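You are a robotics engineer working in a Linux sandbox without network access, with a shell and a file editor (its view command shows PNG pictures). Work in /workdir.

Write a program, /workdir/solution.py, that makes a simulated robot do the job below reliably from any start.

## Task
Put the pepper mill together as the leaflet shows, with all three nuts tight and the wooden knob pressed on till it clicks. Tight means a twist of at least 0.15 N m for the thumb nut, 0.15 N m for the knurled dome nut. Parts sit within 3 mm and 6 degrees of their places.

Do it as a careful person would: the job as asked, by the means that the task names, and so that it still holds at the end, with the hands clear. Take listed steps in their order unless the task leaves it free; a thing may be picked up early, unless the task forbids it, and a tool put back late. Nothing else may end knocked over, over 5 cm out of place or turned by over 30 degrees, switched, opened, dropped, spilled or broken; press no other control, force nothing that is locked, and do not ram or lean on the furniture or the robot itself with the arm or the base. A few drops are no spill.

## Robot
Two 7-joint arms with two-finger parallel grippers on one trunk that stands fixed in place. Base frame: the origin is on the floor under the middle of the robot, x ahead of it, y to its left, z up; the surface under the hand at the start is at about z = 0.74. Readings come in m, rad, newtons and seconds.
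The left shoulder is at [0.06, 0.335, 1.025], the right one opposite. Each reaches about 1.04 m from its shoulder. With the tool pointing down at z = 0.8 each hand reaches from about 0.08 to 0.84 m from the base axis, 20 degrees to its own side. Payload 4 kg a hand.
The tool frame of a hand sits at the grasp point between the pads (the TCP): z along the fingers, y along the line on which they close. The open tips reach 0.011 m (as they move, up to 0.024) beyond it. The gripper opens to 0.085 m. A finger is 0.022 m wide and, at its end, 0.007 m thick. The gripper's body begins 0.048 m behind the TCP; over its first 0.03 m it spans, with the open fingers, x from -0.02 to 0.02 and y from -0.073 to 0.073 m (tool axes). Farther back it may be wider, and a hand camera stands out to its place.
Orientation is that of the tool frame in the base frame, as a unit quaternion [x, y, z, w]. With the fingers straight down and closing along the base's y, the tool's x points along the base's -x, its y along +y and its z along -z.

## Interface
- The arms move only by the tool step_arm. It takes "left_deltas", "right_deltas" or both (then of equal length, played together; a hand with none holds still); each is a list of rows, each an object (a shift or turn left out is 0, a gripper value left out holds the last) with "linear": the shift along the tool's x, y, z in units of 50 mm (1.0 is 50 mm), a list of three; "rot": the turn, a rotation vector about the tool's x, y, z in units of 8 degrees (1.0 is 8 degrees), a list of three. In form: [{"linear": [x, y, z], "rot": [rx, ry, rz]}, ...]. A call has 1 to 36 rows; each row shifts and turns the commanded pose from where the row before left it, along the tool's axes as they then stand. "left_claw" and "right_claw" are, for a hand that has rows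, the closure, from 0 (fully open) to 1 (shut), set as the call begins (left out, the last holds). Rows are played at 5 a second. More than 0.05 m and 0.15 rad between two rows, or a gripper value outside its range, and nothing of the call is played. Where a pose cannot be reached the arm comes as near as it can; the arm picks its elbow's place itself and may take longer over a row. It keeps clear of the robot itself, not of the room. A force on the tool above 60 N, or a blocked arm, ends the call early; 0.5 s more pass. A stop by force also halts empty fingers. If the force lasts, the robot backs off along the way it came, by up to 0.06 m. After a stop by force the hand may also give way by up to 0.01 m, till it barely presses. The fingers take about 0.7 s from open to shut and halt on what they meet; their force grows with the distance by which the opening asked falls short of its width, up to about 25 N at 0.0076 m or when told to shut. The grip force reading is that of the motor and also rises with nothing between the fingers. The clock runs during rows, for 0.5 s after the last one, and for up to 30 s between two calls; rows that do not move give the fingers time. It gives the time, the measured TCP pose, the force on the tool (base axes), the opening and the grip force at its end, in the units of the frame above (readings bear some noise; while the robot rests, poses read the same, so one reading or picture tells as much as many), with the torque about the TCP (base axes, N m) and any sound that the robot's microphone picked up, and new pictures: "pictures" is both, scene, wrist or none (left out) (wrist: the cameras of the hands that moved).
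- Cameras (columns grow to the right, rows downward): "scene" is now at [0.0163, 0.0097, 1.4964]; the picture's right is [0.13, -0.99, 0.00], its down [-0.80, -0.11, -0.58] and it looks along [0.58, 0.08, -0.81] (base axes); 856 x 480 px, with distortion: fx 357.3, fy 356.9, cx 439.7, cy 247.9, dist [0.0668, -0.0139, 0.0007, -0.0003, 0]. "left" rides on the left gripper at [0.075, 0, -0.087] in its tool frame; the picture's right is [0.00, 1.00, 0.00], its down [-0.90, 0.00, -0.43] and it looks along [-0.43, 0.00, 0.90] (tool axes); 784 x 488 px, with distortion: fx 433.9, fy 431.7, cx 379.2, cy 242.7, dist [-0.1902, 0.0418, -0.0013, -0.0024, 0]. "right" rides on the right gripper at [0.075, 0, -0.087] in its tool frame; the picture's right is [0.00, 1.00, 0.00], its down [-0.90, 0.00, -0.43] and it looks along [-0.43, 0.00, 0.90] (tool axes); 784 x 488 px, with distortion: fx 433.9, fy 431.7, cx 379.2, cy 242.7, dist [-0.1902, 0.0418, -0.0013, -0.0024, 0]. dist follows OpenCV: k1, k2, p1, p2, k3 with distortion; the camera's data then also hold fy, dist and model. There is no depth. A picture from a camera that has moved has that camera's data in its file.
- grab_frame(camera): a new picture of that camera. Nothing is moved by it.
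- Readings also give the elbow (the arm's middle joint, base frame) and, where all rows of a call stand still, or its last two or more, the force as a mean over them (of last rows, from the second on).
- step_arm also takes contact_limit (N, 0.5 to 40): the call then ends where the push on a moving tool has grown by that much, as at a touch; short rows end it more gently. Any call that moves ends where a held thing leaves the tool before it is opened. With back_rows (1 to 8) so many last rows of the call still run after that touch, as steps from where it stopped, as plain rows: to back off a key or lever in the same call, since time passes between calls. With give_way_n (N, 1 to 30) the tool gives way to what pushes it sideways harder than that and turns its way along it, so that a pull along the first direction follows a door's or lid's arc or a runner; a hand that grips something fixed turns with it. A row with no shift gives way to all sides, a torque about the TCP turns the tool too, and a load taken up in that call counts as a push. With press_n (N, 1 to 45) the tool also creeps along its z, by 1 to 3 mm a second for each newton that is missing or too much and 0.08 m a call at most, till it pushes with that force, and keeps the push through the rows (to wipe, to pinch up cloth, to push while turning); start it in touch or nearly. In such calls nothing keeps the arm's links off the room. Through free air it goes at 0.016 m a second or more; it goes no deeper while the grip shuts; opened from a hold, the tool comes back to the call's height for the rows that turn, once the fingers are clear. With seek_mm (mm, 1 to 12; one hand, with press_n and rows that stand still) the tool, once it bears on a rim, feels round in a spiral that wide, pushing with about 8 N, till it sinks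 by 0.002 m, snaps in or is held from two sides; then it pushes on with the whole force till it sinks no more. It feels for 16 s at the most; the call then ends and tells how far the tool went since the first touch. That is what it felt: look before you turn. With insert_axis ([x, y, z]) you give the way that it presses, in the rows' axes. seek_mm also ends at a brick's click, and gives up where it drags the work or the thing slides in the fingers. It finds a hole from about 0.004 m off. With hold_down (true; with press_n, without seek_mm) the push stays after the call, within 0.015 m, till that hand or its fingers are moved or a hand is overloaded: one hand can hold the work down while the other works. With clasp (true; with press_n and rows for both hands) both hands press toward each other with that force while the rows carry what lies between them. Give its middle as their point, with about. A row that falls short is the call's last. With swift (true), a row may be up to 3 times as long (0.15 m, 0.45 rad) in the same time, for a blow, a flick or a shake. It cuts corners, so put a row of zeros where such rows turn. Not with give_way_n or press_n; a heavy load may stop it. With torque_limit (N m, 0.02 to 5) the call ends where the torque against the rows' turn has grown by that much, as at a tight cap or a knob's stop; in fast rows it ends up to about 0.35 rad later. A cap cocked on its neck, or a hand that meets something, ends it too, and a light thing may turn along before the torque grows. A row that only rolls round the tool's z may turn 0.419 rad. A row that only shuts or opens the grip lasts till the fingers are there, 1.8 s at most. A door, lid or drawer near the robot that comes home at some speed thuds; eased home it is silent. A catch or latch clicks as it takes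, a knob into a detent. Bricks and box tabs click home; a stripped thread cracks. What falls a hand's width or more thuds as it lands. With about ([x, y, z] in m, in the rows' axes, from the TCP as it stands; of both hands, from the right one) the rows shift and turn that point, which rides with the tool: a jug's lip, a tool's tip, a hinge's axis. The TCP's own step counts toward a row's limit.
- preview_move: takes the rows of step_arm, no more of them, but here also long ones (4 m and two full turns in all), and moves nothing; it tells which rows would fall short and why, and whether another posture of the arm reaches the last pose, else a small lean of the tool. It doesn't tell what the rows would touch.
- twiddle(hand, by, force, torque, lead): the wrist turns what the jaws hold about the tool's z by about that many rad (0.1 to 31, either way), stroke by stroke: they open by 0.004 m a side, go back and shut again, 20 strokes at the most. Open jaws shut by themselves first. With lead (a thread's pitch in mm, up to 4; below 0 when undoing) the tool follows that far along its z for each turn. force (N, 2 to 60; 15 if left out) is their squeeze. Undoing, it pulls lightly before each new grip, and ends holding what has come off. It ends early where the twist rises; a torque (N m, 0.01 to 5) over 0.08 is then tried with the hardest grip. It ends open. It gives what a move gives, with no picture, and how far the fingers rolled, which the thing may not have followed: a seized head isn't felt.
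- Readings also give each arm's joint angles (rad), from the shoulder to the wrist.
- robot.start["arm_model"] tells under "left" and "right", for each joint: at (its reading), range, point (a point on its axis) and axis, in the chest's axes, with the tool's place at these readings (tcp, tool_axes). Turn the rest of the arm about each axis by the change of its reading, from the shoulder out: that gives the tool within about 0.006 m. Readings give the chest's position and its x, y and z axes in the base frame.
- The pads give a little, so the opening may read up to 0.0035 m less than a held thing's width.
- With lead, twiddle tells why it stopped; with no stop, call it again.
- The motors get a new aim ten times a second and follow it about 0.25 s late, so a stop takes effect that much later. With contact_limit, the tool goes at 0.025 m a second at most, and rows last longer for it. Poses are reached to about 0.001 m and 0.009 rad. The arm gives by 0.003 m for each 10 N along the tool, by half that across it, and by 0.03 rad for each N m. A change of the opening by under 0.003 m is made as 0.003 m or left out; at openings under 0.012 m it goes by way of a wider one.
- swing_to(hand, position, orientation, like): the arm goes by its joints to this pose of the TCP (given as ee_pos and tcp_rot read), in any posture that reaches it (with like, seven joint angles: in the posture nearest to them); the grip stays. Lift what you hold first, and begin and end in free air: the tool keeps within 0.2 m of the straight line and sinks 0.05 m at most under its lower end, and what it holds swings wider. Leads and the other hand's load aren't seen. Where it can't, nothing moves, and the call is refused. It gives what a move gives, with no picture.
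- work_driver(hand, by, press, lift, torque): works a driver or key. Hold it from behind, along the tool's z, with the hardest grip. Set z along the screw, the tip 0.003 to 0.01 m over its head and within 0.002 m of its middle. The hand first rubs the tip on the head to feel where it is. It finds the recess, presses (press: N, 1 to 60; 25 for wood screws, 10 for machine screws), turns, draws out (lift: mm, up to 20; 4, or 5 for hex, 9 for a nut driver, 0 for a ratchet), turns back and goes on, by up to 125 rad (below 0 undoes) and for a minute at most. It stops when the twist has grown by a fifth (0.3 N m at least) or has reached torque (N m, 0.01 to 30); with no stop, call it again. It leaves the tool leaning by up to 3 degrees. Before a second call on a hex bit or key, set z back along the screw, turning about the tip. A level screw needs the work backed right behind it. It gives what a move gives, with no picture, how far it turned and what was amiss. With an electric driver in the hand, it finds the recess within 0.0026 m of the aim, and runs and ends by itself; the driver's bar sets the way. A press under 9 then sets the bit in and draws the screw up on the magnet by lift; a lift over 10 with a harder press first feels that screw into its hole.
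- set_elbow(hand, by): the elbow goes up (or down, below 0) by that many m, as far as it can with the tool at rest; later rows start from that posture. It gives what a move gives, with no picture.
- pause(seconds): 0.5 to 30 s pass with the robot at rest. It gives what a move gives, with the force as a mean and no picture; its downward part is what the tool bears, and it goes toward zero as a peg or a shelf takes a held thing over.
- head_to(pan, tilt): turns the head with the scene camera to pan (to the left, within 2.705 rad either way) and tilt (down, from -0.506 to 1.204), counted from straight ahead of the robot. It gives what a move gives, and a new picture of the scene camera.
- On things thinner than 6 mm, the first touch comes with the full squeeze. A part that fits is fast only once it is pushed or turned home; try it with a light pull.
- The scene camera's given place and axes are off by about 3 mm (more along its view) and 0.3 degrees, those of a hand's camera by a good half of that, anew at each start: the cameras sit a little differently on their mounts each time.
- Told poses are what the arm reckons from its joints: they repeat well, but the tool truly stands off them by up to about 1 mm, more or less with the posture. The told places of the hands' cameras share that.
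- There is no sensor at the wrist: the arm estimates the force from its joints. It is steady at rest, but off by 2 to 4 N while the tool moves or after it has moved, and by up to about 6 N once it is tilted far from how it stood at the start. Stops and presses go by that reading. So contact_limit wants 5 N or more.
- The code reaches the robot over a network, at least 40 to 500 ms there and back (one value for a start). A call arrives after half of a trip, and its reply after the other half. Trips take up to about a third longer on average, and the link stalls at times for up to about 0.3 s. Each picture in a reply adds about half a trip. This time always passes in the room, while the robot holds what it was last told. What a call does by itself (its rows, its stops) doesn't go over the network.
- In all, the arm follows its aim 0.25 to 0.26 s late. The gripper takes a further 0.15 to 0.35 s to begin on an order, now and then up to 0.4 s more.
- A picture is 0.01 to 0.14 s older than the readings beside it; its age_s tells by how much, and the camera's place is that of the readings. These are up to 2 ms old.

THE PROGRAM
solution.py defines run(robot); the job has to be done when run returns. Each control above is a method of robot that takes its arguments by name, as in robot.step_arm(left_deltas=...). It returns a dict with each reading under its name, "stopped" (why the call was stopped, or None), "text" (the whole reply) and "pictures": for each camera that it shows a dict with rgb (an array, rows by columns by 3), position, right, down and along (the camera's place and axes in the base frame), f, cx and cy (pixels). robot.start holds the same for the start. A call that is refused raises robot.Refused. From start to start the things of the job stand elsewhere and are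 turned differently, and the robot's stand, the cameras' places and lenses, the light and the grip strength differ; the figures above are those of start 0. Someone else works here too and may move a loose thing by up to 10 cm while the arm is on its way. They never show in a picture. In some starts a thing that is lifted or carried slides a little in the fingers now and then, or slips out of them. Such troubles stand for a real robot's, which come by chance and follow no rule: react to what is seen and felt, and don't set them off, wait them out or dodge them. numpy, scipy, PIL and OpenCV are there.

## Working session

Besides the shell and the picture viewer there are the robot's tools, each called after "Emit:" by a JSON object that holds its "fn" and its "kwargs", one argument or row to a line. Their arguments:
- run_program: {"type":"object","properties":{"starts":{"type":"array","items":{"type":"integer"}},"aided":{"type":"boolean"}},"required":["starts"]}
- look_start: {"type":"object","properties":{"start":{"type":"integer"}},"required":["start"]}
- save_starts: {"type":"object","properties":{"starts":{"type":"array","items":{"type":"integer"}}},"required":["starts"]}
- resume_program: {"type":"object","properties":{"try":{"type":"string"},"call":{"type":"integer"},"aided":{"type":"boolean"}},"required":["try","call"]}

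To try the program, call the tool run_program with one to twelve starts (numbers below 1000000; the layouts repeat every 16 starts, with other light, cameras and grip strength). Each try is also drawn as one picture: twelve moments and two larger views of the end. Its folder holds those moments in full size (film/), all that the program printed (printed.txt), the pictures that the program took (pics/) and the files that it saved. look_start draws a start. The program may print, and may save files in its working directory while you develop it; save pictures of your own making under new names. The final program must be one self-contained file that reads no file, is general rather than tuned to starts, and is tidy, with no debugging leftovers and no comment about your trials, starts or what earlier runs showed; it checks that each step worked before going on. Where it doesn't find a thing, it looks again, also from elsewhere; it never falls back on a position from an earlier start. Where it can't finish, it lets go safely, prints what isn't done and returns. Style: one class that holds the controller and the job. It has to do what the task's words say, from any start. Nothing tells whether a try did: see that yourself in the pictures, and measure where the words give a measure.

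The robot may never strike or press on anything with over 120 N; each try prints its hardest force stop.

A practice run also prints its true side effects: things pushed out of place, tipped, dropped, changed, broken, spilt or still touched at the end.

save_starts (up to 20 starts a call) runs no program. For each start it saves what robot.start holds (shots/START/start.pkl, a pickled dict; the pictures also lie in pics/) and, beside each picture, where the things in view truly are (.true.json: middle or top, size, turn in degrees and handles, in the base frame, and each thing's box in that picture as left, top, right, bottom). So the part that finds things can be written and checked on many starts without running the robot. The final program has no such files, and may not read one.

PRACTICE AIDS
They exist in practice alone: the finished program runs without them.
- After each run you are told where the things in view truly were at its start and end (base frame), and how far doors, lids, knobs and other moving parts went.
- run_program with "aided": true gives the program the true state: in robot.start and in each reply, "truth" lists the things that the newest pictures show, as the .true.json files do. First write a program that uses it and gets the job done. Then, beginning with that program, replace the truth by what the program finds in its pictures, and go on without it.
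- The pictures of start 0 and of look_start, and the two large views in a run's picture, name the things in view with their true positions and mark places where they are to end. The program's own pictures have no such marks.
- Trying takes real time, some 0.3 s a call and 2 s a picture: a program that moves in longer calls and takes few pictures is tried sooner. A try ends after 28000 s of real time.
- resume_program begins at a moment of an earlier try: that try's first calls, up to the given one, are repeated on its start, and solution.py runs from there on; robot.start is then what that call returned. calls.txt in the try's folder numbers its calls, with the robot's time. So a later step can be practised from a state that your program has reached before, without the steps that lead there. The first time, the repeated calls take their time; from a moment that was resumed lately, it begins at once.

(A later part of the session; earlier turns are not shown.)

```bash
cd /workdir; cat src/e_plan.py src/b_parts.py
```

```text
# ---------------------------------------------------------------- room to move

CORNER, TILE = np.array([100.0, -750.0]), 2.0
MARGINS, MARGIN_COSTS = (1, 2, 4, 7, 12), (50.0, 2.5, 0.8, 0.3, 0.1)


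def tiles(points):
    index = np.round((points[..., :2] - CORNER) / TILE).astype(int)
    return np.clip(index[..., 0], 0, 559), np.clip(index[..., 1], 0, 799)


def terrain(points):
    """Height maps of the table with these points on it, grown sideways by each of the margins (in tiles)."""
    heights = np.full((560, 800), TABLE, np.float32)
    np.maximum.at(heights, tiles(points), points[:, 2])
    maps = []
    for ring in range(1, MARGINS[-1] + 1):
        heights = cv2.dilate(heights, cv2.getStructuringElement(cv2.MORPH_RECT if ring % 3 == 1 else cv2.MORPH_CROSS,
                                                                (3, 3)))
        if ring in MARGINS:
            maps.append(heights)
    return np.stack(maps, -1)


def intrusion(ground, body, poses):
    """For each pose and margin, how far the body's points lack their headroom."""
    poses = np.asarray(poses)
    points = body[:, :3] @ poses[:, :3, :3].transpose(0, 2, 1) + poses[:, None, :3, 3]
    return (ground[tiles(points)] - (points[..., 2] - body[:, 3])[..., None]).max(1)


def crowding(ground, body, poses):
    """A cost for each pose: small where the body comes near things, and large where it would touch them."""
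    return np.clip(intrusion(ground, body, poses) / (0.5, 3, 3, 3, 3), 0, 1) @ MARGIN_COSTS


def hidden(screens, points, eye):
    """The share of the points that the (shape, pose) screens hide from the eye."""
    return np.any([blocked(s, carry(inverse(T), points), carry(inverse(T), eye)) for s, T in screens], 0).mean()


# ---------------------------------------------------------------- grips

# For each kind: its width between the pads; frames whose y is the way the fingers close
# and whose z is the line of touch; the ends of that line; and the greatest pitch of the tool.
GRIPS = {
    "drawer": (6.8, [shift(-24, 3.2), shift(24, 3.2)], 19, 34, 15),
    "burr": (39.8, [shift()], 17, 30, 150),
    "shaft": (9.9, [shift()], 64, 86, 150),
    "cone": (17.6, [shift()], 27, 42, 150),
    "hopper": (4.6, [shift(0, -34.6, 23) @ turn(X * 20.5)], 2, 18, 30),
    "bridge": (23.9, [shift()], 0, 7.8, 45),
    "nut": (24.2, [shift()], 4, 13.7, 150),
    "bush": (22.8, [shift()], 8.2, 16.6, 150),
    "collar": (33.8, [shift()], 0, 7.6, 60),
    "crank": (22.0, [shift(4)], 0, 7.8, 45),
    "dome": (24.6, [shift()], 1, 12, 150),
    "knob": (30.0, [shift()], 20, 30, 150),
}
SPARE = 14.0
REVERSIBLE = ("burr", "bridge", "collar")

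# The tilts at which a part may be set down, in order of choice, where it is not only upright.
PUT_DOWN = {"nut": (0, 90), "bush": (0, 90), "dome": (0, 90), "knob": (0, 77), "cone": (0, 96), "shaft": (90,)}


@lru_cache(maxsize=None)
def grips(kind):
    """Each grip's cost, and the tool's pose in the part's frame before and after the pads square it."""
    width, frames, low, high, limit = GRIPS[kind]
    touch = np.outer(np.linspace(low, high, 20), Z)
    yaws = (0, 180) if kind in ("drawer", "crank", "hopper") else (0,)
    rolls = (0, -5, 5, -10, 10) if kind in ("drawer", "crank", "bridge") else (0,)
    found = []
    for pitch in range(-limit, limit + 1, 15):
        R, choices = pointing_down(0, pitch), []
        for across, height in product((0, -5, 5, -9, 9) if pitch else (0,), np.arange(low - 4, high + 4.1, 1.5)):
            tips = placed(R, height * Z + across * R[:3, 0])
            x, _, z = carry(inverse(tips), touch).T
            covered = ((abs(x) < 9) & (z < -1.5) & (z > -34)).mean()
            if covered * (high - low) > 3.5 and abs(across) <= abs(pitch) / 3 and z.min() > -30:
                cost = 1.6 * (1 - covered) + abs(pitch) / 60 + abs(across) / 30 + abs(z.max() + 3) / 30
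                choices.append((cost, tips))
        for (cost, tips), F, yaw, roll in product(choices, frames, yaws, rolls):
            G, back = F @ turn(Z * yaw) @ tips, shift(z=-tip_reach(width))
            found.append((cost + abs(roll) / 8, G @ turn(X * roll) @ back, G @ back))
    return sorted(found, key=lambda entry: entry[0])


def fingers(kind):
    """The gripper's points as it stands open round a part, its tips as far out as when shut on it."""
    width = GRIPS[kind][0]
    return gripper_points(width + SPARE) + (0, 0, tip_reach(width) - tip_reach(width + SPARE), 0)


def squeezed(kind, T):
    """A part's pose in the tool's frame once the pads have centred and squared it."""
    width, frames = GRIPS[kind][:2]
    F = T @ frames[0]
    touch = carry(F, carry(inverse(F), Z * (tip_reach(width) - 6)) * (1, 0, 1))
    return pose(touch * (1, 0, 1)) @ swing(F[:3, 1], Y * np.sign(F[1, 1])) @ pose(-touch) @ T


def spun(kind, T):
    """The poses that differ from T by a turn that leaves the part as it is."""
    return np.array([T @ turn(Z * a) for a in range(0, 360, {**PERIOD, "shaft": 90, "dome": 45}.get(kind, 15))])


def flipped(kind, T):
    return T @ about(pose(SHAPES[kind].middle), turn(X * 180))


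def resting(kind, T, floor):
    """T, raised or lowered until the part touches the floor."""
    return moved(T, Z * (floor - carry(T, SHAPES[kind].skin[:, 0])[:, 2].min()))


def way_out(T):
    """The steepest direction in which the fingers slide off what lies between them."""
    return unit(Z - T[2, 1] * T[:3, 1])


# ---------------------------------------------------------------- the leaflet's steps

def stage(kind, seat, *ledges, deep=None):
    """A part's seat in the case's frame, the heights at which it may catch on its way down,
    and the height that it has to get below before it is let go."""
    return SimpleNamespace(kind=kind, seat=seat, ledges=ledges, deep=deep or seat[2, 3] + 3.0)


SHAFT_TIP, SQUARE_TOP, SQUARE_FOOT, PIN_TOP = 158.8, 147.4, 139.5, 165.8
BURR_TOP, BEARING_TOP, BRIDGE_TOP = 88.0, 64.0, 123.0
ON_SHAFT = (SHAFT_TIP, SQUARE_TOP, SQUARE_FOOT)
STEPS = {
    "drawer": stage("drawer", shift(0, -56.5, 8)),
    "outer burr": stage("burr", shift(z=58), DECK),
    "shaft": stage("shaft", shift(z=50), BEARING_TOP),
    "cone burr": stage("cone", shift(z=BEARING_TOP), *ON_SHAFT, BURR_TOP),
    "hopper": stage("hopper", shift(z=DECK), BURR_TOP),
    "bridge": stage("bridge", shift(z=SHOULDER), SHAFT_TIP, POST_TOP),
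    "left thumb nut": stage("nut", shift(-POST_X, 0, BRIDGE_TOP), POST_TOP, deep=POST_TOP - 2.3),
    "right thumb nut": stage("nut", shift(POST_X, 0, BRIDGE_TOP), POST_TOP, deep=POST_TOP - 2.3),
    "bush": stage("bush", shift(z=SHOULDER), *ON_SHAFT, BRIDGE_TOP),
    "collar": stage("collar", shift(z=131.8), *ON_SHAFT),
    "crank": stage("crank", shift(z=139.8), SHAFT_TIP, SQUARE_TOP),
    "dome nut": stage("dome", shift(z=147.8), SHAFT_TIP, deep=SHAFT_TIP - 2.3),
    "knob": stage("knob", shift(CRANK_ARM, 0, 147.8), PIN_TOP, deep=PIN_TOP - 5),
}
DRAWER_OUT, DRAWER_HALF_IN = shift(0, -176, 10.7), shift(0, -108, 10.2)
MOVING = ("shaft", "crank", "knob")

# Where to try again, as x, y and yaw, when a part catches on a ledge.
PROBES = [(0, 0, 0)] * 2 + [(*radius * heading(a)[:2], 0) for radius, first in ((0.9, 0), (1.8, 30))
                            for a in first + np.array([0, 180, 60, 240, 120, 300])]
TWISTS = [(0, 0, side * a) for a in range(4, 46, 4) for side in (1, -1)]


@lru_cache(maxsize=None)
def mill_shape(names):
    """The case with these parts at their seats; those that sit loosely only hide things."""
    pieces = [SHAPES["case"]]
    for name in names:
        s = posed(SHAPES[STEPS[name].kind], STEPS[name].seat)
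        firm = STEPS[name].kind in ("burr", "bridge", "nut")
        pieces.append(s if firm else shape(skin=[s.skin], bands=[s.bands], hulls=[s.hulls]))
    return joined(*pieces)


def in_bearing(shaft):
    """The shaft's pose with its foot in the bearing and its tip where it was."""
    foot = STEPS["shaft"].seat[:3, 3]
    return pose(foot) @ swing(Z, carry(shaft, 100 * Z) - foot) @ turn(Z * bearing(shaft[:3, 0]))


def in_lane(case, points, margin):
    """Which points lie in the drawer's way into the case."""
    x, y, _ = carry(inverse(case), points).T
    return (abs(x) < 51 + margin) & (y < 0) & (y > DRAWER_OUT[1, 3] - 20 - margin)


# ---------------------------------------------------------------- the gripper

def tip_reach(gap):
    """How far the finger tips stand beyond the TCP at this opening."""
    return np.sqrt(57.15 ** 2 - (gap / 2 - 4.9) ** 2) - 32.0


def link(a, b, half_width, half_thickness):
    """A bar between two (y, z) points of the tool frame."""
    run = np.subtract(b, a)
    bar = block(-half_width, half_width, -half_thickness, norm(run) + half_thickness,
                -half_thickness, half_thickness, 5.0)
    return posed(bar, shift(0, *a) @ turn(X * bearing(run)))


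@lru_cache(maxsize=None)
def gripper_at(gap):
    half, tip = gap / 2, tip_reach(gap)
    finger = joined(block(-11, 11, half, half + 7.6, tip - 38, tip),
                    block(-11, 11, half + 7.6, half + 14, tip - 38, tip - 5.5, 4.0),
                    block(-15, 15, half, half + 18, tip - 57, tip - 35, 5.0),
                    block(-14, 14, half + 18, half + 33, tip - 57, tip - 42, 5.0),
                    link((half + 8, tip - 61), (13, -82), 19.5, 7.5),
                    link((half + 26, tip - 50), (62, -68 - gap / 5), 13.5, 7.5))
    return joined(finger, posed(finger, turn(Z * 180)),
                  block(-15, 15, -42, 42, -100, -48, 6.0), block(-39, 39, -39, 39, -330, -100, 12.0),
                  block(-56, -30, -18, 18, -121, -81, 7.0), block(60, 98, -20, 20, -118, -92, 7.0),
                  block(35, 86, -49, 49, -169, -142, 9.0), block(82, 98, -20, 20, -92, -90, 7.0))


def gripper(gap):
    return gripper_at(round(float(gap) * 2) / 2)


def thinned(points, sizes):
    """One point of each voxel: the one that sticks out most, forward and sideways."""
    order = np.argsort(-points[:, 2] - np.hypot(*points.T[:2]))
    voxels = np.floor(points / np.reshape(sizes, (-1, 1)))[order]
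    return points[order[np.unique(voxels, axis=0, return_index=True)[1]]]


@lru_cache(maxsize=None)
def gripper_points(gap):
    """Points of the gripper, each with the headroom that it should keep: the tips need the least."""
    points = gripper(gap).skin[:, 0]
    behind = tip_reach(gap) - points[:, 2]
    points = np.r_[thinned(points[behind < 20], 4), thinned(points[behind >= 20], 9)]
    return np.c_[points, np.minimum(8, 0.6 + 0.2 * (tip_reach(gap) - points[:, 2]))]


def pad_edges(gap):
    """The lines of the finger pads that the hand's own camera sees sharply."""
    half, tip = gap / 2, tip_reach(gap)
    runs = [((11, half + 1.6, tip - 35), (11, half + 1.6, tip - 6), 1.5),
            ((11, half + 6.7, tip - 33), (11, half + 6.7, tip - 6), 1.5),
            ((11, half + 2.5, tip - 3.2), (11, half + 6, tip - 3.2), 0.45),
            ((-10.7, half, tip - 35), (-10.7, half, tip - 5), 1.5),
            ((-7, half, tip), (7, half, tip), 1.2)]
    return shape([line(np.multiply(a, (1, side, 1)), np.multiply(b, (1, side, 1)), unit(X - Z), unit(Z - X), pitch)
                  for a, b, pitch in runs for side in (1, -1)])


# ---------------------------------------------------------------- the arms

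HANDS = ("left", "right")
SIDE = {"left": 1, "right": -1}
OTHER = {"left": "right", "right": "left"}
CAMERA, SIGHT, SIGHT_ANGLE = np.array([75.0, 0, -87]), unit([-0.43, 0, 0.903]), 25.5
UPPER_ARM, FOREARM, WRIST_TO_TCP = 421.0, 314.4, 309.5


def posture(hand, shoulder, poses):
    """With the elbow up: the wrist's distance from the shoulder, its bend and its roll (0 to 360)."""
    poses = np.asarray(poses)
    arm = poses[..., :3, 3] - WRIST_TO_TCP * poses[..., :3, 2] - shoulder
    stretch, way = np.linalg.norm(arm, axis=-1, keepdims=True), unit(arm)
    along = np.clip((stretch ** 2 + UPPER_ARM ** 2 - FOREARM ** 2) / (2 * stretch), 0, UPPER_ARM)
    elbow = along * way + np.sqrt(UPPER_ARM ** 2 - along ** 2) * unit(Z - way[..., 2:] * way)
    x, y, z = np.einsum("...i,...ij->j...", unit(arm - elbow), poses[..., :3, :3])
    return stretch[..., 0], np.degrees(np.arccos(np.clip(z, -1, 1))), -SIDE[hand] * np.degrees(np.arctan2(y, -x)) % 360


def eye_pose(target, distance, yaw, tilt):
    """The tool's pose at which its camera looks at the target toward yaw, tilt degrees off straight down."""
    R = pointing_down(yaw, tilt - SIGHT_ANGLE)
    return placed(R, target - carry(R, CAMERA + distance * SIGHT))


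def lean_and_yaw(T):
    """A tool's orientation as a lean (rotation vector) from pointing down at some yaw."""
    lean = swing(-Z, T[:3, 2])
    return turn_vector(lean), bearing(-(inverse(lean) @ T)[:3, 0])


# ---------------------------------------------------------------- the mill's parts

TABLE, BOARD, RIBS = 740.0, 748.0, 756.0
DECK, SHOULDER, POST_TOP, POST_X = 75.0, 115.0, 134.8, 50.0
CRANK_ARM = 78.0


def case_shape():
    """Its x points to the right of someone who faces the drawer's opening."""
    wall, pocket = 59.7, 20.55
    body = [block(-wall, -pocket, -wall, wall, 7, DECK), block(pocket, wall, -wall, wall, 7, DECK),
            block(-pocket, pocket, -wall, -pocket, 7, DECK), block(-pocket, pocket, pocket, wall, 7, DECK),
            frame(rectangle(-wall, wall, -wall, wall), 7.7, DECK, 3.0), box(-69.5, 69.5, -wall, 69.6, 0.9, 6.7, 3.0)]
    marks = [mark([(x, y, DECK) for x, y in rectangle(-pocket, pocket, -pocket, pocket)], Z),
             mark([(x, -wall, z) for x, z in rectangle(-52.5, 52.5, 7.7, 44.1)], -Y, 3.0),
             mark([(x, -wall, z) for x, z in rectangle(-25.1, 25.1, 46.4, 62.2)], -Y)]
    post = lathe([(0, DECK), (5.3, DECK), (5.3, SHOULDER), (3, SHOULDER), (3, POST_TOP - 1), (2, POST_TOP),
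                  (0, POST_TOP)])
    return joined(*body, *marks, tube(5.6, 9, 56, 64), *(posed(post, shift(side * POST_X)) for side in (-1, 1)))


def drawer_shape():
    """Its origin is under the middle of its front face, and y points into the case."""
    walls = [block(-49.7, -46, 6, 106.8, 0, 30.7), block(46, 49.7, 6, 106.8, 0, 30.7),
             block(-49.7, 49.7, 103.2, 106.8, 0, 30.7), block(-49.7, 49.7, 6, 106.8, 0, 3),
             box(-50.8, 50.8, 0, 6.3, 0, 34, 3.0), block(-6, 6, -18, -10, 11, 23)]
    rims = [frame(rectangle(-49.7, 49.7, 6.3, 106.8), 0.3, 30.7, 3.0),
            mark([(x, y, 30.7) for x, y in rectangle(-46, 46, 5, 103.2)], Z, 3.0),
            *(mark([(side * 49.7, y, 3.4) for y in (7, 106)], side * X, 6.0) for side in (-1, 1))]
    knob = lathe([(0, 0), (3.6, 0), (3.6, 7.5), (7.3, 11.5), (7.3, 17), (6.3, 18), (0, 18)])
    knob = posed(shape([knob.edges]), shift(z=17) @ turn(X * 90))
    return joined(*walls, *rims, knob)


def crank_shape():
    """Its origin is under the square hole."""
    side = [(-11, 7.5), (-9.8, 9.8), (-7, 11), (9, 11), (80, 7.4), (84, 5.4), (86, 2)]
    return joined(frame([(x, -y) for x, y in side] + side[::-1], 0, 7.8), block(-10, 30, -10, 10, 0, 7.8),
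                  block(30, 84, -7.2, 7.2, 0, 7.8), mouths(rectangle(-4, 4, -4, 4), 0, 7.8),
                  posed(rod(3, 7.8, 26), shift(CRANK_ARM)))


def dome_shape():
    lobes = [radius * heading(45 * k + offset)[:2] for k in range(8)
             for radius, offset in ((12.4, -3), (12.4, 3), (11.1, 22.5))]
    core = lathe([(3, 0), (10.9, 0), (10.9, 12), (3, 12)])
    cap = lathe([(0, 12), (10.3, 12), (9.2, 15.2), (6.8, 17.4), (3.6, 18.6), (0, 19)])
    return joined(frame(lobes, 0, 12, 1.8), shape(skin=[core.skin], bands=[core.bands]), cap)


def board_shape():
    corners = [turn(Z * quarter)[:2, :2] @ ((106, 106) + 14 * heading(a)[:2])
               for quarter in (0, 90, 180, 270) for a in (0, 30, 60, 90)]
    return joined(frame(corners, 0, 8, 6.0), block(-119, 119, -119, 119, 0, 8, 4.0))


def leaflet_shape():
    """A sheet that leans back; its origin is the middle of its foot, and y points behind it."""
    sheet = joined(frame(rectangle(-210, 210, 0, 297), -0.5, 0, 5.0), block(-210, 210, 0, 297, -0.5, 0, 4.0))
    return posed(sheet, turn(X * 60))


SHAPES = {
    "board": board_shape(),
    "leaflet": leaflet_shape(),
    "case": case_shape(),
    "drawer": drawer_shape(),
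    "burr": joined(box(-19.8, 19.8, -19.8, 19.8, 0, 30), mouths(circle(15.9), 0, 30)),
    "shaft": joined(rod(4.95, 0, 89.4), box(-3.5, 3.5, -3.5, 3.5, 89.4, 97.3, 1.5),
                    lathe([(0, 97.3), (3, 97.3), (3, 107.7), (2, 108.7), (0, 108.7)])),
    "cone": lathe([(5.4, 0), (13.4, 0), (13.4, 3), (8.8, 20), (8.8, 42), (5.4, 42)]),
    "hopper": lathe([(29.1, 0), (31.5, 0), (31.5, 12.5), (42.4, 40), (40.3, 40), (29.1, 12.5)], 2.5),
    "bridge": joined(box(-63, 63, -11.95, 11.95, 0, 7.8), mouths(circle(8.1), 0, 7.8),
                     *(mouths(circle(3.5, side * POST_X), 0, 7.8) for side in (-1, 1))),
    "nut": lathe([(3.4, 0), (7.2, 0), (7.2, 4), (12.2, 4), (12.2, 13.7), (3.4, 13.7)]),
    "bush": lathe([(5.45, 0), (7.5, 0), (7.5, 8.2), (11.5, 8.2), (11.5, 16.6), (5.45, 16.6)]),
    "collar": tube(5.45, 17, 0, 7.6),
    "crank": crank_shape(),
    "dome": dome_shape(),
    "knob": lathe([(3, 0), (9.2, 0), (9.2, 18), (12.6, 19.6), (14.6, 22.5), (15.1, 26), (14.6, 29.3), (12.2, 32.2),
                   (7, 33.7), (0, 34), (0, 18), (3, 18)]),
    "holder": tube(6.2, 14, 0, 30),
    "peg": rod(4.5, 0, 12),
    "rib": block(-4, 4, -45, 45, 0, 8),
}

# What is fixed on the board that holds the shaft, and on the one that bears the bridge.
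HOLDER_PLACE, PEG_PLACE, RIB_PLACES = shift(90, 86, 8), shift(75, -22, 8), (shift(-34, 63, 8), shift(30, 63, 8))

# Colours as log ratios (red/green, green/blue, brightness) to the table top's, and their spreads.
PAINTS = {
    "wood": ((0.14, 0.0, -0.6), (0.09, 0.14, 0.35)),
    "copper": ((0.5, 0.38, -1.0), (0.16, 0.18, 0.5)),
    "brass": ((0.07, 0.58, -0.25), (0.11, 0.2, 0.55)),
    "black": ((-0.16, -0.26, -1.0), (0.08, 0.11, 0.35)),
    "iron": ((-0.14, -0.23, -0.55), (0.08, 0.11, 0.35)),
    "steel": ((-0.13, -0.22, -0.12), (0.07, 0.11, 0.33)),
    "white": ((-0.16, -0.25, 0.32), (0.05, 0.07, 0.35)),
}
PAINT_OF = {"board": "white", "leaflet": "white", "case": "wood", "drawer": "wood", "knob": "wood",
            "hopper": "copper", "nut": "brass", "bush": "brass", "bridge": "black", "crank": "black",
            "burr": "iron", "cone": "iron", "shaft": "steel", "collar": "steel", "dome": "steel"}

# The turn about its z after which a part that is not round looks the same.
PERIOD = {"board": 90, "leaflet": 360, "case": 360, "drawer": 360, "crank": 360, "bridge": 180, "burr": 90}

# The tilts at which things may come to rest.
TILTS = {"board": (0,), "leaflet": (0,), "case": (0,), "drawer": (0,), "bridge": (0,), "crank": (0,),
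         "burr": (0, 90), "shaft": (0, 90), "collar": (0, 20), "hopper": (0, 15, 75, 180)}
ANY_TILT = (0, 22, 45, 70, 93, 180)

# The things that face the robot: their least yaw, and the span from there.
YAWS = {"case": (-150, 120), "leaflet": (-110, 40)}
FLOORS = {"board": (TABLE,), "leaflet": (TABLE,), "case": (TABLE,),
          "bridge": (TABLE, BOARD, RIBS), "crank": (TABLE, BOARD, RIBS)}
```

```bash
cd /workdir; cat src/a_geometry.py; cat dev/seq.py dev/lib.py
```

```text
"""Assembles the pepper mill with two arms, guided by the hand cameras and by touch.

Lengths are in mm and angles in degrees; a pose is a 4x4 matrix in the base frame.
"""
from functools import lru_cache
from itertools import product
from types import SimpleNamespace

import cv2
import numpy as np
from scipy.spatial import cKDTree
from scipy.spatial.transform import Rotation

X, Y, Z = np.eye(3)


# ---------------------------------------------------------------- poses

def unit(v):
    v = np.asarray(v, float)
    return v / np.maximum(np.linalg.norm(v, axis=-1, keepdims=True), 1e-12)


def norm(v):
    return float(np.linalg.norm(v))


def pose(position=(0, 0, 0), rotation=None):
    T = np.eye(4)
    T[:3, 3] = position
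    if rotation is not None:
        T[:3, :3] = rotation
    return T


def shift(x=0.0, y=0.0, z=0.0):
    return pose((x, y, z))


def turn(vector):
    """The pose that turns by a rotation vector."""
    return pose(rotation=cv2.Rodrigues(np.radians(np.asarray(vector, float)))[0])


def turn_vector(T):
    return np.degrees(Rotation.from_matrix(T[:3, :3]).as_rotvec())


def inverse(T):
    return np.linalg.inv(T)


def carry(T, points):
    return np.asarray(points, float) @ T[:3, :3].T + T[:3, 3]


def placed(T, position):
    return pose(position, T[:3, :3])


def moved(T, by):
    return placed(T, T[:3, 3] + by)


def angle(a, b):
    return float(np.degrees(np.arccos(np.clip(unit(a) @ unit(b), -1, 1))))


def bearing(v):
    return float(np.degrees(np.arctan2(v[1], v[0])))


def heading(degrees):
    return np.array([np.cos(np.radians(degrees)), np.sin(np.radians(degrees)), 0.0])


def wrapped(degrees, period=360.0):
    return (degrees + period / 2) % period - period / 2


def about(F, T):
    """The motion T, given in the frame F, as a motion in the base frame."""
    return F @ T @ inverse(F)


def levelled(T, z):
    """T set upright at the height z."""
    return shift(*T[:2, 3], z) @ turn(Z * bearing(T[:3, 0]))


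def swing(a, b):
    """The shortest turn that takes direction a to direction b."""
    axis = np.cross(a, b)
    return turn(unit(axis if norm(axis) > 1e-9 else X) * angle(a, b))


def pointing_down(yaw, pitch=0.0):
    """A tool whose camera faces the bearing yaw, its fingers raised that way by pitch."""
    return turn(Z * yaw) @ turn(-Y * pitch) @ np.diag([-1.0, 1.0, -1.0, 1.0])


# ---------------------------------------------------------------- shapes

def shape(edges=(), skin=(), bands=(), hulls=()):
    """Edge samples (place, direction, both faces' normals), skin samples (place, normal)
    and what blocks the sight: bands of revolution and convex hulls."""
    def stack(rows, *size):
        return np.concatenate([np.zeros((0, *size))] + [np.reshape(r, (-1, *size)) for r in rows])
    edges, skin = stack(edges, 4, 3), stack(skin, 2, 3)
    points = np.concatenate([edges[:, 0], skin[:, 0]])
    return SimpleNamespace(edges=edges, skin=skin, bands=stack(bands, 6), hulls=stack(hulls, 6, 4),
                           middle=(points.min(0) + points.max(0)) / 2)


def joined(*shapes):
    return shape(*([getattr(s, key) for s in shapes] for key in ("edges", "skin", "bands", "hulls")))


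def posed(s, T):
    """The shape in another frame; one with bands may only be shifted and turned about z."""
    R, p = T[:3, :3], T[:3, 3]
    edges, skin, hulls = s.edges @ R.T, s.skin @ R.T, s.hulls.copy()
    edges[:, 0] += p
    skin[:, 0] += p
    hulls[..., :3] = s.hulls[..., :3] @ R.T
    hulls[..., 3] += hulls[..., :3] @ p
    bands = s.bands + [0, 0, 0, p[2], 0, p[2]]
    bands[:, :2] = s.bands[:, :2] @ R[:2, :2].T + p[:2]
    return shape([edges], [skin], [bands], [hulls])


def bundle(*columns):
    return np.stack(np.broadcast_arrays(*columns), -2)


def steps(length, pitch):
    count = max(1, int(round(length / pitch)))
    return ((np.arange(count) + 0.5) / count)[:, None]


def spokes(count):
    a = 2 * np.pi * steps(count, 1)[:, 0]
    radial = np.stack([np.cos(a), np.sin(a), 0 * a], -1)
    return radial, np.cross(Z, radial)


def line(a, b, first, second, pitch=2.0):
    a, b = np.array(a, float), np.array(b, float)
    return bundle(a + steps(norm(b - a), pitch) * (b - a), unit(b - a), first, second)


def lathe(section, pitch=1.5):
    """A body of revolution about z from its closed counter-clockwise (r, z) section."""
    ends = np.array(section, float)
    runs = np.roll(ends, -1, 0) - ends
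    normals = unit(runs[:, ::-1] * [1, -1])
    edges, skin, bands = [], [], []
    for i, ((r, z), (dr, dz), (nr, nz)) in enumerate(zip(ends, runs, normals)):
        if r == 0 and dr == 0:
            continue
        bands.append([0, 0, r, z, r + dr, z + (dz or 0.02)])
        if r > 0:
            out, along = spokes(max(12, round(2 * np.pi * r / pitch)))
            before = normals[i - 1]
            edges.append(bundle(r * out + z * Z, along, nr * out + nz * Z, before[0] * out + before[1] * Z))
        out, along = spokes(36)
        for t in steps(np.hypot(dr, dz), pitch)[:, 0]:
            if dz:
                faces = [nr * unit(out + side * np.tan(np.pi / 36) * along) + nz * Z for side in (1, -1)]
                edges.append(bundle((r + t * dr) * out + (z + t * dz) * Z, unit(dr * out + dz * Z), *faces))
            ring, _ = spokes(max(4, round(2 * np.pi * (r + t * dr) / pitch)))
            skin.append(bundle((r + t * dr) * ring + (z + t * dz) * Z, nr * ring + nz * Z))
    return shape(edges, skin, bands)


def rod(radius, z0, z1):
    return lathe([(0, z0), (radius, z0), (radius, z1), (0, z1)])


def tube(inner, outer, z0, z1):
    return lathe([(inner, z0), (outer, z0), (outer, z1), (inner, z1)])


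def block(x0, x1, y0, y1, z0, z1, pitch=2.5):
    """A box that hides things and has a skin, but no edges."""
    low, high = np.array([x0, y0, z0], float), np.array([x1, y1, z1], float)
    skin = []
    for k in range(3):
        for level, sign in ((low[k], -1), (high[k], 1)):
            spans = [[level] if j == k else np.linspace(low[j], high[j], 2 + int((high[j] - low[j]) / pitch))
                     for j in range(3)]
            skin.append(bundle(np.stack(np.meshgrid(*spans), -1).reshape(-1, 3), sign * np.eye(3)[k]))
    planes = np.c_[np.r_[np.eye(3), -np.eye(3)], np.r_[high, -low]]
    return shape(skin=skin, hulls=[planes])


def frame(corners, z0, z1, pitch=2.0):
    """The edges of an upright prism with counter-clockwise corners."""
    corners = np.c_[np.array(corners, float), np.zeros(len(corners))]
    nexts = np.roll(corners, -1, 0)
    out = unit(np.cross(nexts - corners, Z))
    edges = []
    for i, (a, b) in enumerate(zip(corners, nexts)):
        edges += [line(a + z1 * Z, b + z1 * Z, Z, out[i], pitch), line(a + z0 * Z, b + z0 * Z, -Z, out[i], pitch),
                  line(a + z0 * Z, a + z1 * Z, out[i - 1], out[i], pitch)]
    return shape(edges)


def rectangle(x0, x1, y0, y1):
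    return [(x0, y0), (x1, y0), (x1, y1), (x0, y1)]


def box(x0, x1, y0, y1, z0, z1, pitch=2.0):
    return joined(block(x0, x1, y0, y1, z0, z1), frame(rectangle(x0, x1, y0, y1), z0, z1, pitch))


def mark(corners, normal, pitch=2.0):
    """A closed line on a face: the mouth of a hole or the border of a label."""
    corners = np.array(corners, float)
    return shape([line(a, b, normal, unit(normal + 2 * unit(np.cross(normal, b - a))), pitch)
                  for a, b in zip(corners, np.roll(corners, -1, 0))])


def mouths(corners, z0, z1, pitch=1.5):
    """Both ends of a hole through a plate."""
    return joined(*(mark([(x, y, z) for x, y in corners], normal, pitch) for z, normal in ((z0, -Z), (z1, Z))))


def circle(radius, x=0.0):
    count = max(12, round(4 * radius))
    return spokes(count)[0][:, :2] * radius / np.cos(np.pi / count) + (x, 0)


def blocked(s, points, eye):
    """For each point, whether the shape stands between it and the eye."""
    rays = eye - points
    hit = np.zeros(len(points), bool)
    with np.errstate(all="ignore"):
        if len(s.bands):
            cx, cy, r0, z0, r1, z1 = s.bands.T
            slope = (r1 - r0) / (z1 - z0)
            px, py, pz = points[:, :1] - cx, points[:, 1:2] - cy, points[:, 2:]
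            dx, dy, dz = rays[:, :1], rays[:, 1:2], rays[:, 2:]
            r, dr = r0 + slope * (pz - z0), slope * dz
            a, b, c = dx * dx + dy * dy - dr * dr, px * dx + py * dy - r * dr, px * px + py * py - r * r
            root = np.sqrt(b * b - a * c)
            for t in ((-b - root) / a, (-b + root) / a):
                z = pz + t * dz
                hit |= ((t > 0) & (t < 1) & ((z - z0) * (z - z1) <= 0)).any(1)
        if len(s.hulls):
            planes = s.hulls.reshape(-1, 4)
            rate = (rays @ planes[:, :3].T).reshape(-1, len(s.hulls), 6) + 1e-9
            t = (planes[:, 3] - points @ planes[:, :3].T).reshape(rate.shape) / rate
            enter, leave = np.where(rate < 0, t, 0).max(2), np.where(rate > 0, t, 1).min(2)
            hit |= (np.maximum(enter, 0) < np.minimum(leave, 1)).any(1)
    return hit


"""seq.py run[:a-b] ... : replay the gauges of a run in sequence, against truth. env V=1 verbose, ONLY=kind"""
from gv import *
np.set_printoptions(precision=1)
if 'PATCH' in os.environ: exec(os.environ['PATCH'])
def truth_of(vs):
    return [t for v in vs for t in v.truth or [] if t['name'] in NAMES]
def replay(run,a=0,b=9999):
    R=Rec(run); d=R.d; last=None; rows=[]; mine={}
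    for f in sorted(glob.glob(d+'/g[0-9]*.pkl')):
        n=int(f[-7:-4]); g=pickle.load(open(f,'rb'))
        if not a<=n<=b or 'ONLY' in os.environ and STEPS[g['name']].kind not in os.environ['ONLY'].split(','): continue
        vs=[R.view(m) for m in g['ns']]
        for v in vs: v.screens+=[(SHAPES[k],P) for k,P in g['screens']]
        tr=truth_of(vs); tc=[t for t in tr if NAMES[t['name']]=='case']
        if not tc or tc[0]['tilt']>1: continue
        things=[[s,*b[:2],b[2]] for s,b in zip(things_of(g),g['before'])]; tool=vs[0].tool; first=True
        for t,o in zip(things[1:],g['names']):
            if o=='drawer': t[2:]=shift(y=50),'drawer'
        if g['held']:
            rec=inverse(tool)@things[-1][1]
            if last is not None and last[0]==g['name'] and norm((rec-last[1])[:3,3])<2.5 and n-last[3]<30:
                first=False; T=last[2]
            else: T=rec
            things[-1][1:]=held_thing(g['held'],tool,T,first)[1:]
        t0=time.time(); poses,sup=gauged(vs,things); t0=time.time()-t0
        if g['held']: last=(g['name'],inverse(tool)@g['poses'][-1],inverse(tool)@poses[-1],n)
        else: last=None
        C=moved(tpose(tc[0]),0.5*Z); G=poses[0]; e=inverse(C)@G; out=[f"{run[9:]}/{n} {g['name']}: case {sup[0]:.2f} {e[:3,3]}"]
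        for k,T,u,held in zip([STEPS[o].kind for o in g['names']]+([g['held']] if g['held'] else []),poses[1:],sup[1:],[0]*len(g['names'])+[1]):
            c=[t for t in tr if NAMES[t['name']]==k]
            if not c: continue
            m=carry(T,MID[k]); t=min(c,key=lambda t:norm(np.array(t['centre'])*1000-m)); tm=carry(inverse(placed(G,carry(C,(0,5,67.5)))@shift(0,-5,-67.5)),np.array(t['centre'])*1000); gm=carry(inverse(G),m)
            tm[2]=t['centre'][2]*1000-TABLE
            l=turn_vector(swing(Z,T[:3,2]))[:2]; tt=min(t['tilt'],180-t['tilt']); rows.append((k+'H'*held,*(gm-tm),norm(l)-tt,u))
            out.append(f"| {k+'H'*held} {u:.2f} err{gm-tm} tilt {norm(l):.1f}/{tt}")
        if os.environ.get('V')=='1' or os.environ.get('V')=='bad' and any(norm(r[1:4])>2.6 or abs(r[4])>2 for r in rows[-len(out)+1:]): print(*out,f'{t0:.1f}s',flush=True)
        if 'SHOW' in os.environ and str(n) in os.environ['SHOW'].split(','):
            for v in vs:
                box=None
                if 'ZOOM' in os.environ:
                    *c,r=map(float,os.environ['ZOOM'].split(',')); p=carry(poses[0],c); q=project(v,p); k=r*v.focal[0]/norm(p-v.T[:3,3]); box=(*(q-k),*(q+k))
                IMS.append(label(overlay(v,[(t[0],T) for t,T in zip(things,poses)],int(os.environ.get('SIZE',500)),box=box,dots='RAW' not in os.environ),f"{n} {g['name']} {v.hand}"))
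    return rows
if 'held_thing' not in globals():
    def held_thing(kind,tool,T,first):
        T=squeezed(kind,T); return (SHAPES[kind], tool @ T, inverse(T) @ shift(z=18), "taken" if first else "held")
IMS=[]
def job(arg):
    run,_,r=arg.partition(':'); return replay(run,*(map(int,r.split('-')) if r else ()))
if __name__=='__main__':
    if len(sys.argv)>2 and 'SHOW' not in os.environ:
        from multiprocessing import Pool
        cv2.setNumThreads(0)
        with Pool(2) as p: rows=sum(p.map(job,sys.argv[1:],1),[])
    else: rows=sum(map(job,sys.argv[1:]),[])
    if IMS: tile(IMS,int(os.environ.get('COLS',2)))
    for k in dict.fromkeys(r[0] for r in rows):
        x=np.array([r[1:] for r in rows if r[0]==k]); print(f"{k:8} n{len(x):3} mean{x[:,:4].mean(0)} rms{np.sqrt((x[:,:4]**2).mean(0))} max{abs(x[:,:4]).max(0)} sup {x[:,4].mean():.2f}/{x[:,4].min():.2f}")
import glob,pickle,sys,time,json
_src=''.join(open(f).read() for f in sorted(glob.glob('/workdir/src/[a-y]_*.py'))); open('/tmp/lib_src.py','w').write(_src); exec(compile(_src,'/tmp/lib_src.py','exec'))
from meas import L,tile
np.set_printoptions(precision=2,suppress=True,linewidth=200)
NAMES={'pepper mill case':'case','mill drawer':'drawer','square outer burr':'burr','mill shaft':'shaft','cone burr':'cone','copper hopper':'hopper','mill bridge':'bridge','brass bush':'bush','steel collar':'collar','mill crank':'crank','thumb nut':'nut','knurled dome nut':'dome','wooden crank knob':'knob'}
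MID={'case':(0,5,67.5),'drawer':(0,44.5,17),'burr':(0,0,15),'shaft':(0,0,54.5),'cone':(0,0,21),'hopper':(0,0,20),'bridge':(0,0,4),'bush':(0,0,8.5),'collar':(0,0,4),'crank':(37.5,0,13),'nut':(0,0,7),'dome':(0,0,9.5),'knob':(0,0,17)}
def tpose(t):
    k=NAMES[t['name']]; return pose(np.array(t['centre'])*1000)@turn(Z*t['yaw'])@pose(-np.array(MID[k],float))
def toolT(st,h): return pose(np.array(st[h+'_ee_pos'])*1000,Rotation.from_quat(st[h+'_tcp_rot']).as_matrix())
def loadview(f,h=None,corr=np.eye(4)):
    a=L(f); v=make_view(a['pic'],corr); v.raw=a['pic']['rgb']; v.truth=a.get('truth'); v.st=a['st']
    v.screens=[(gripper(a['st'][k+'_finger_gap']*1000),toolT(a['st'],k)) for k in('left','right')]
    return v
def overlay(v,things,size=420,pad=12,screens=(),gamma=0.7,box=None,dots=True):
    pts=[]
    for k,(s,T) in enumerate(things):
        p,w=outline(v,s,T,[*screens,*things[:k],*things[k+1:]])
        if len(p):
            px,n=in_picture(v,T,s.edges[p]); o,c=nearest_edges(v,px,n,2.0); pts.append(np.c_[px,o,c])
    pts=np.concatenate(pts) if pts else np.array([[392,244,0,0.]])
    lo,hi=(pts[:,:2].min(0)-pad,pts[:,:2].max(0)+pad) if box is None else (np.array(box[:2]),np.array(box[2:]))
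    k=size/max(hi-lo); c=(lo+hi)/2; wh=np.ceil((hi-lo)*k).astype(int)
    M=np.array([[-k,0,wh[0]/2+k*c[0]],[0,-k,wh[1]/2+k*c[1]]])
    im=cv2.warpAffine((255*(v.raw/255.)**gamma).astype(np.uint8),M,tuple(wh),flags=cv2.INTER_CUBIC)
    for x,y,o,cl in pts if dots else []:
        q=M@[x,y,1]; cv2.circle(im,(int(q[0]*16),int(q[1]*16)),16,(0,255,0) if abs(o)<0.8 and cl>0.3 else (255,0,255) if cl>0.3 else (0,120,255),-1,cv2.LINE_AA,4)
    return im
def label(im,t):
    cv2.putText(im,t,(2,12),0,0.45,(0,0,0),3); cv2.putText(im,t,(2,12),0,0.45,(255,255,0),1); return im
def show(T): return f"p{T[:3,3]} tilt {angle(T[:3,2],Z):.1f} yaw {bearing(T[:3,0]):.1f}"

def startview(s,h):
    st=pickle.load(open(f'/workdir/shots/{s}/start.pkl','rb')); v=make_view(st['pictures'][h]); v.raw=st['pictures'][h]['rgb']; v.st=st; return v
class Rec(MillBuilder):
    """a recorded run: views with calibrated mounts"""
    def __init__(s,d):
        s.d=d='/workdir/runs/'+d; s.files=sorted(glob.glob(d+'/v[0-9]*.pkl')); s.mount={h:np.eye(4) for h in HANDS}; s.tint={}
        ck=sorted(glob.glob(d+'/ck_*.pkl')); v=pickle.load(open(ck[-1],'rb')) if ck else {}
        if isinstance(v,dict) and v.get('tint'): s.mount,s.tint=v['mount'],v['tint']; return
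        for h in HANDS:
            vs=[s.view(f) for f in [f for f in s.files if f[-5]==h[0]][:3]]; s.state=vs[0].st; s.calibrate(h,vs)
    def say(s,*a): pass
    def view(s,f):
        if not isinstance(f,str): f=[x for x in s.files if int(x[-8:-5])==f and x[-5]!='s'][0]
        h={'l':'left','r':'right'}[f[-5]]; v=loadview(f,corr=s.mount[h]); v.tool=toolT(v.st,h); v.hand=h; v.n=int(f[-8:-5])
        if h in s.tint: balance(v,s.tint[h])
        return v
```

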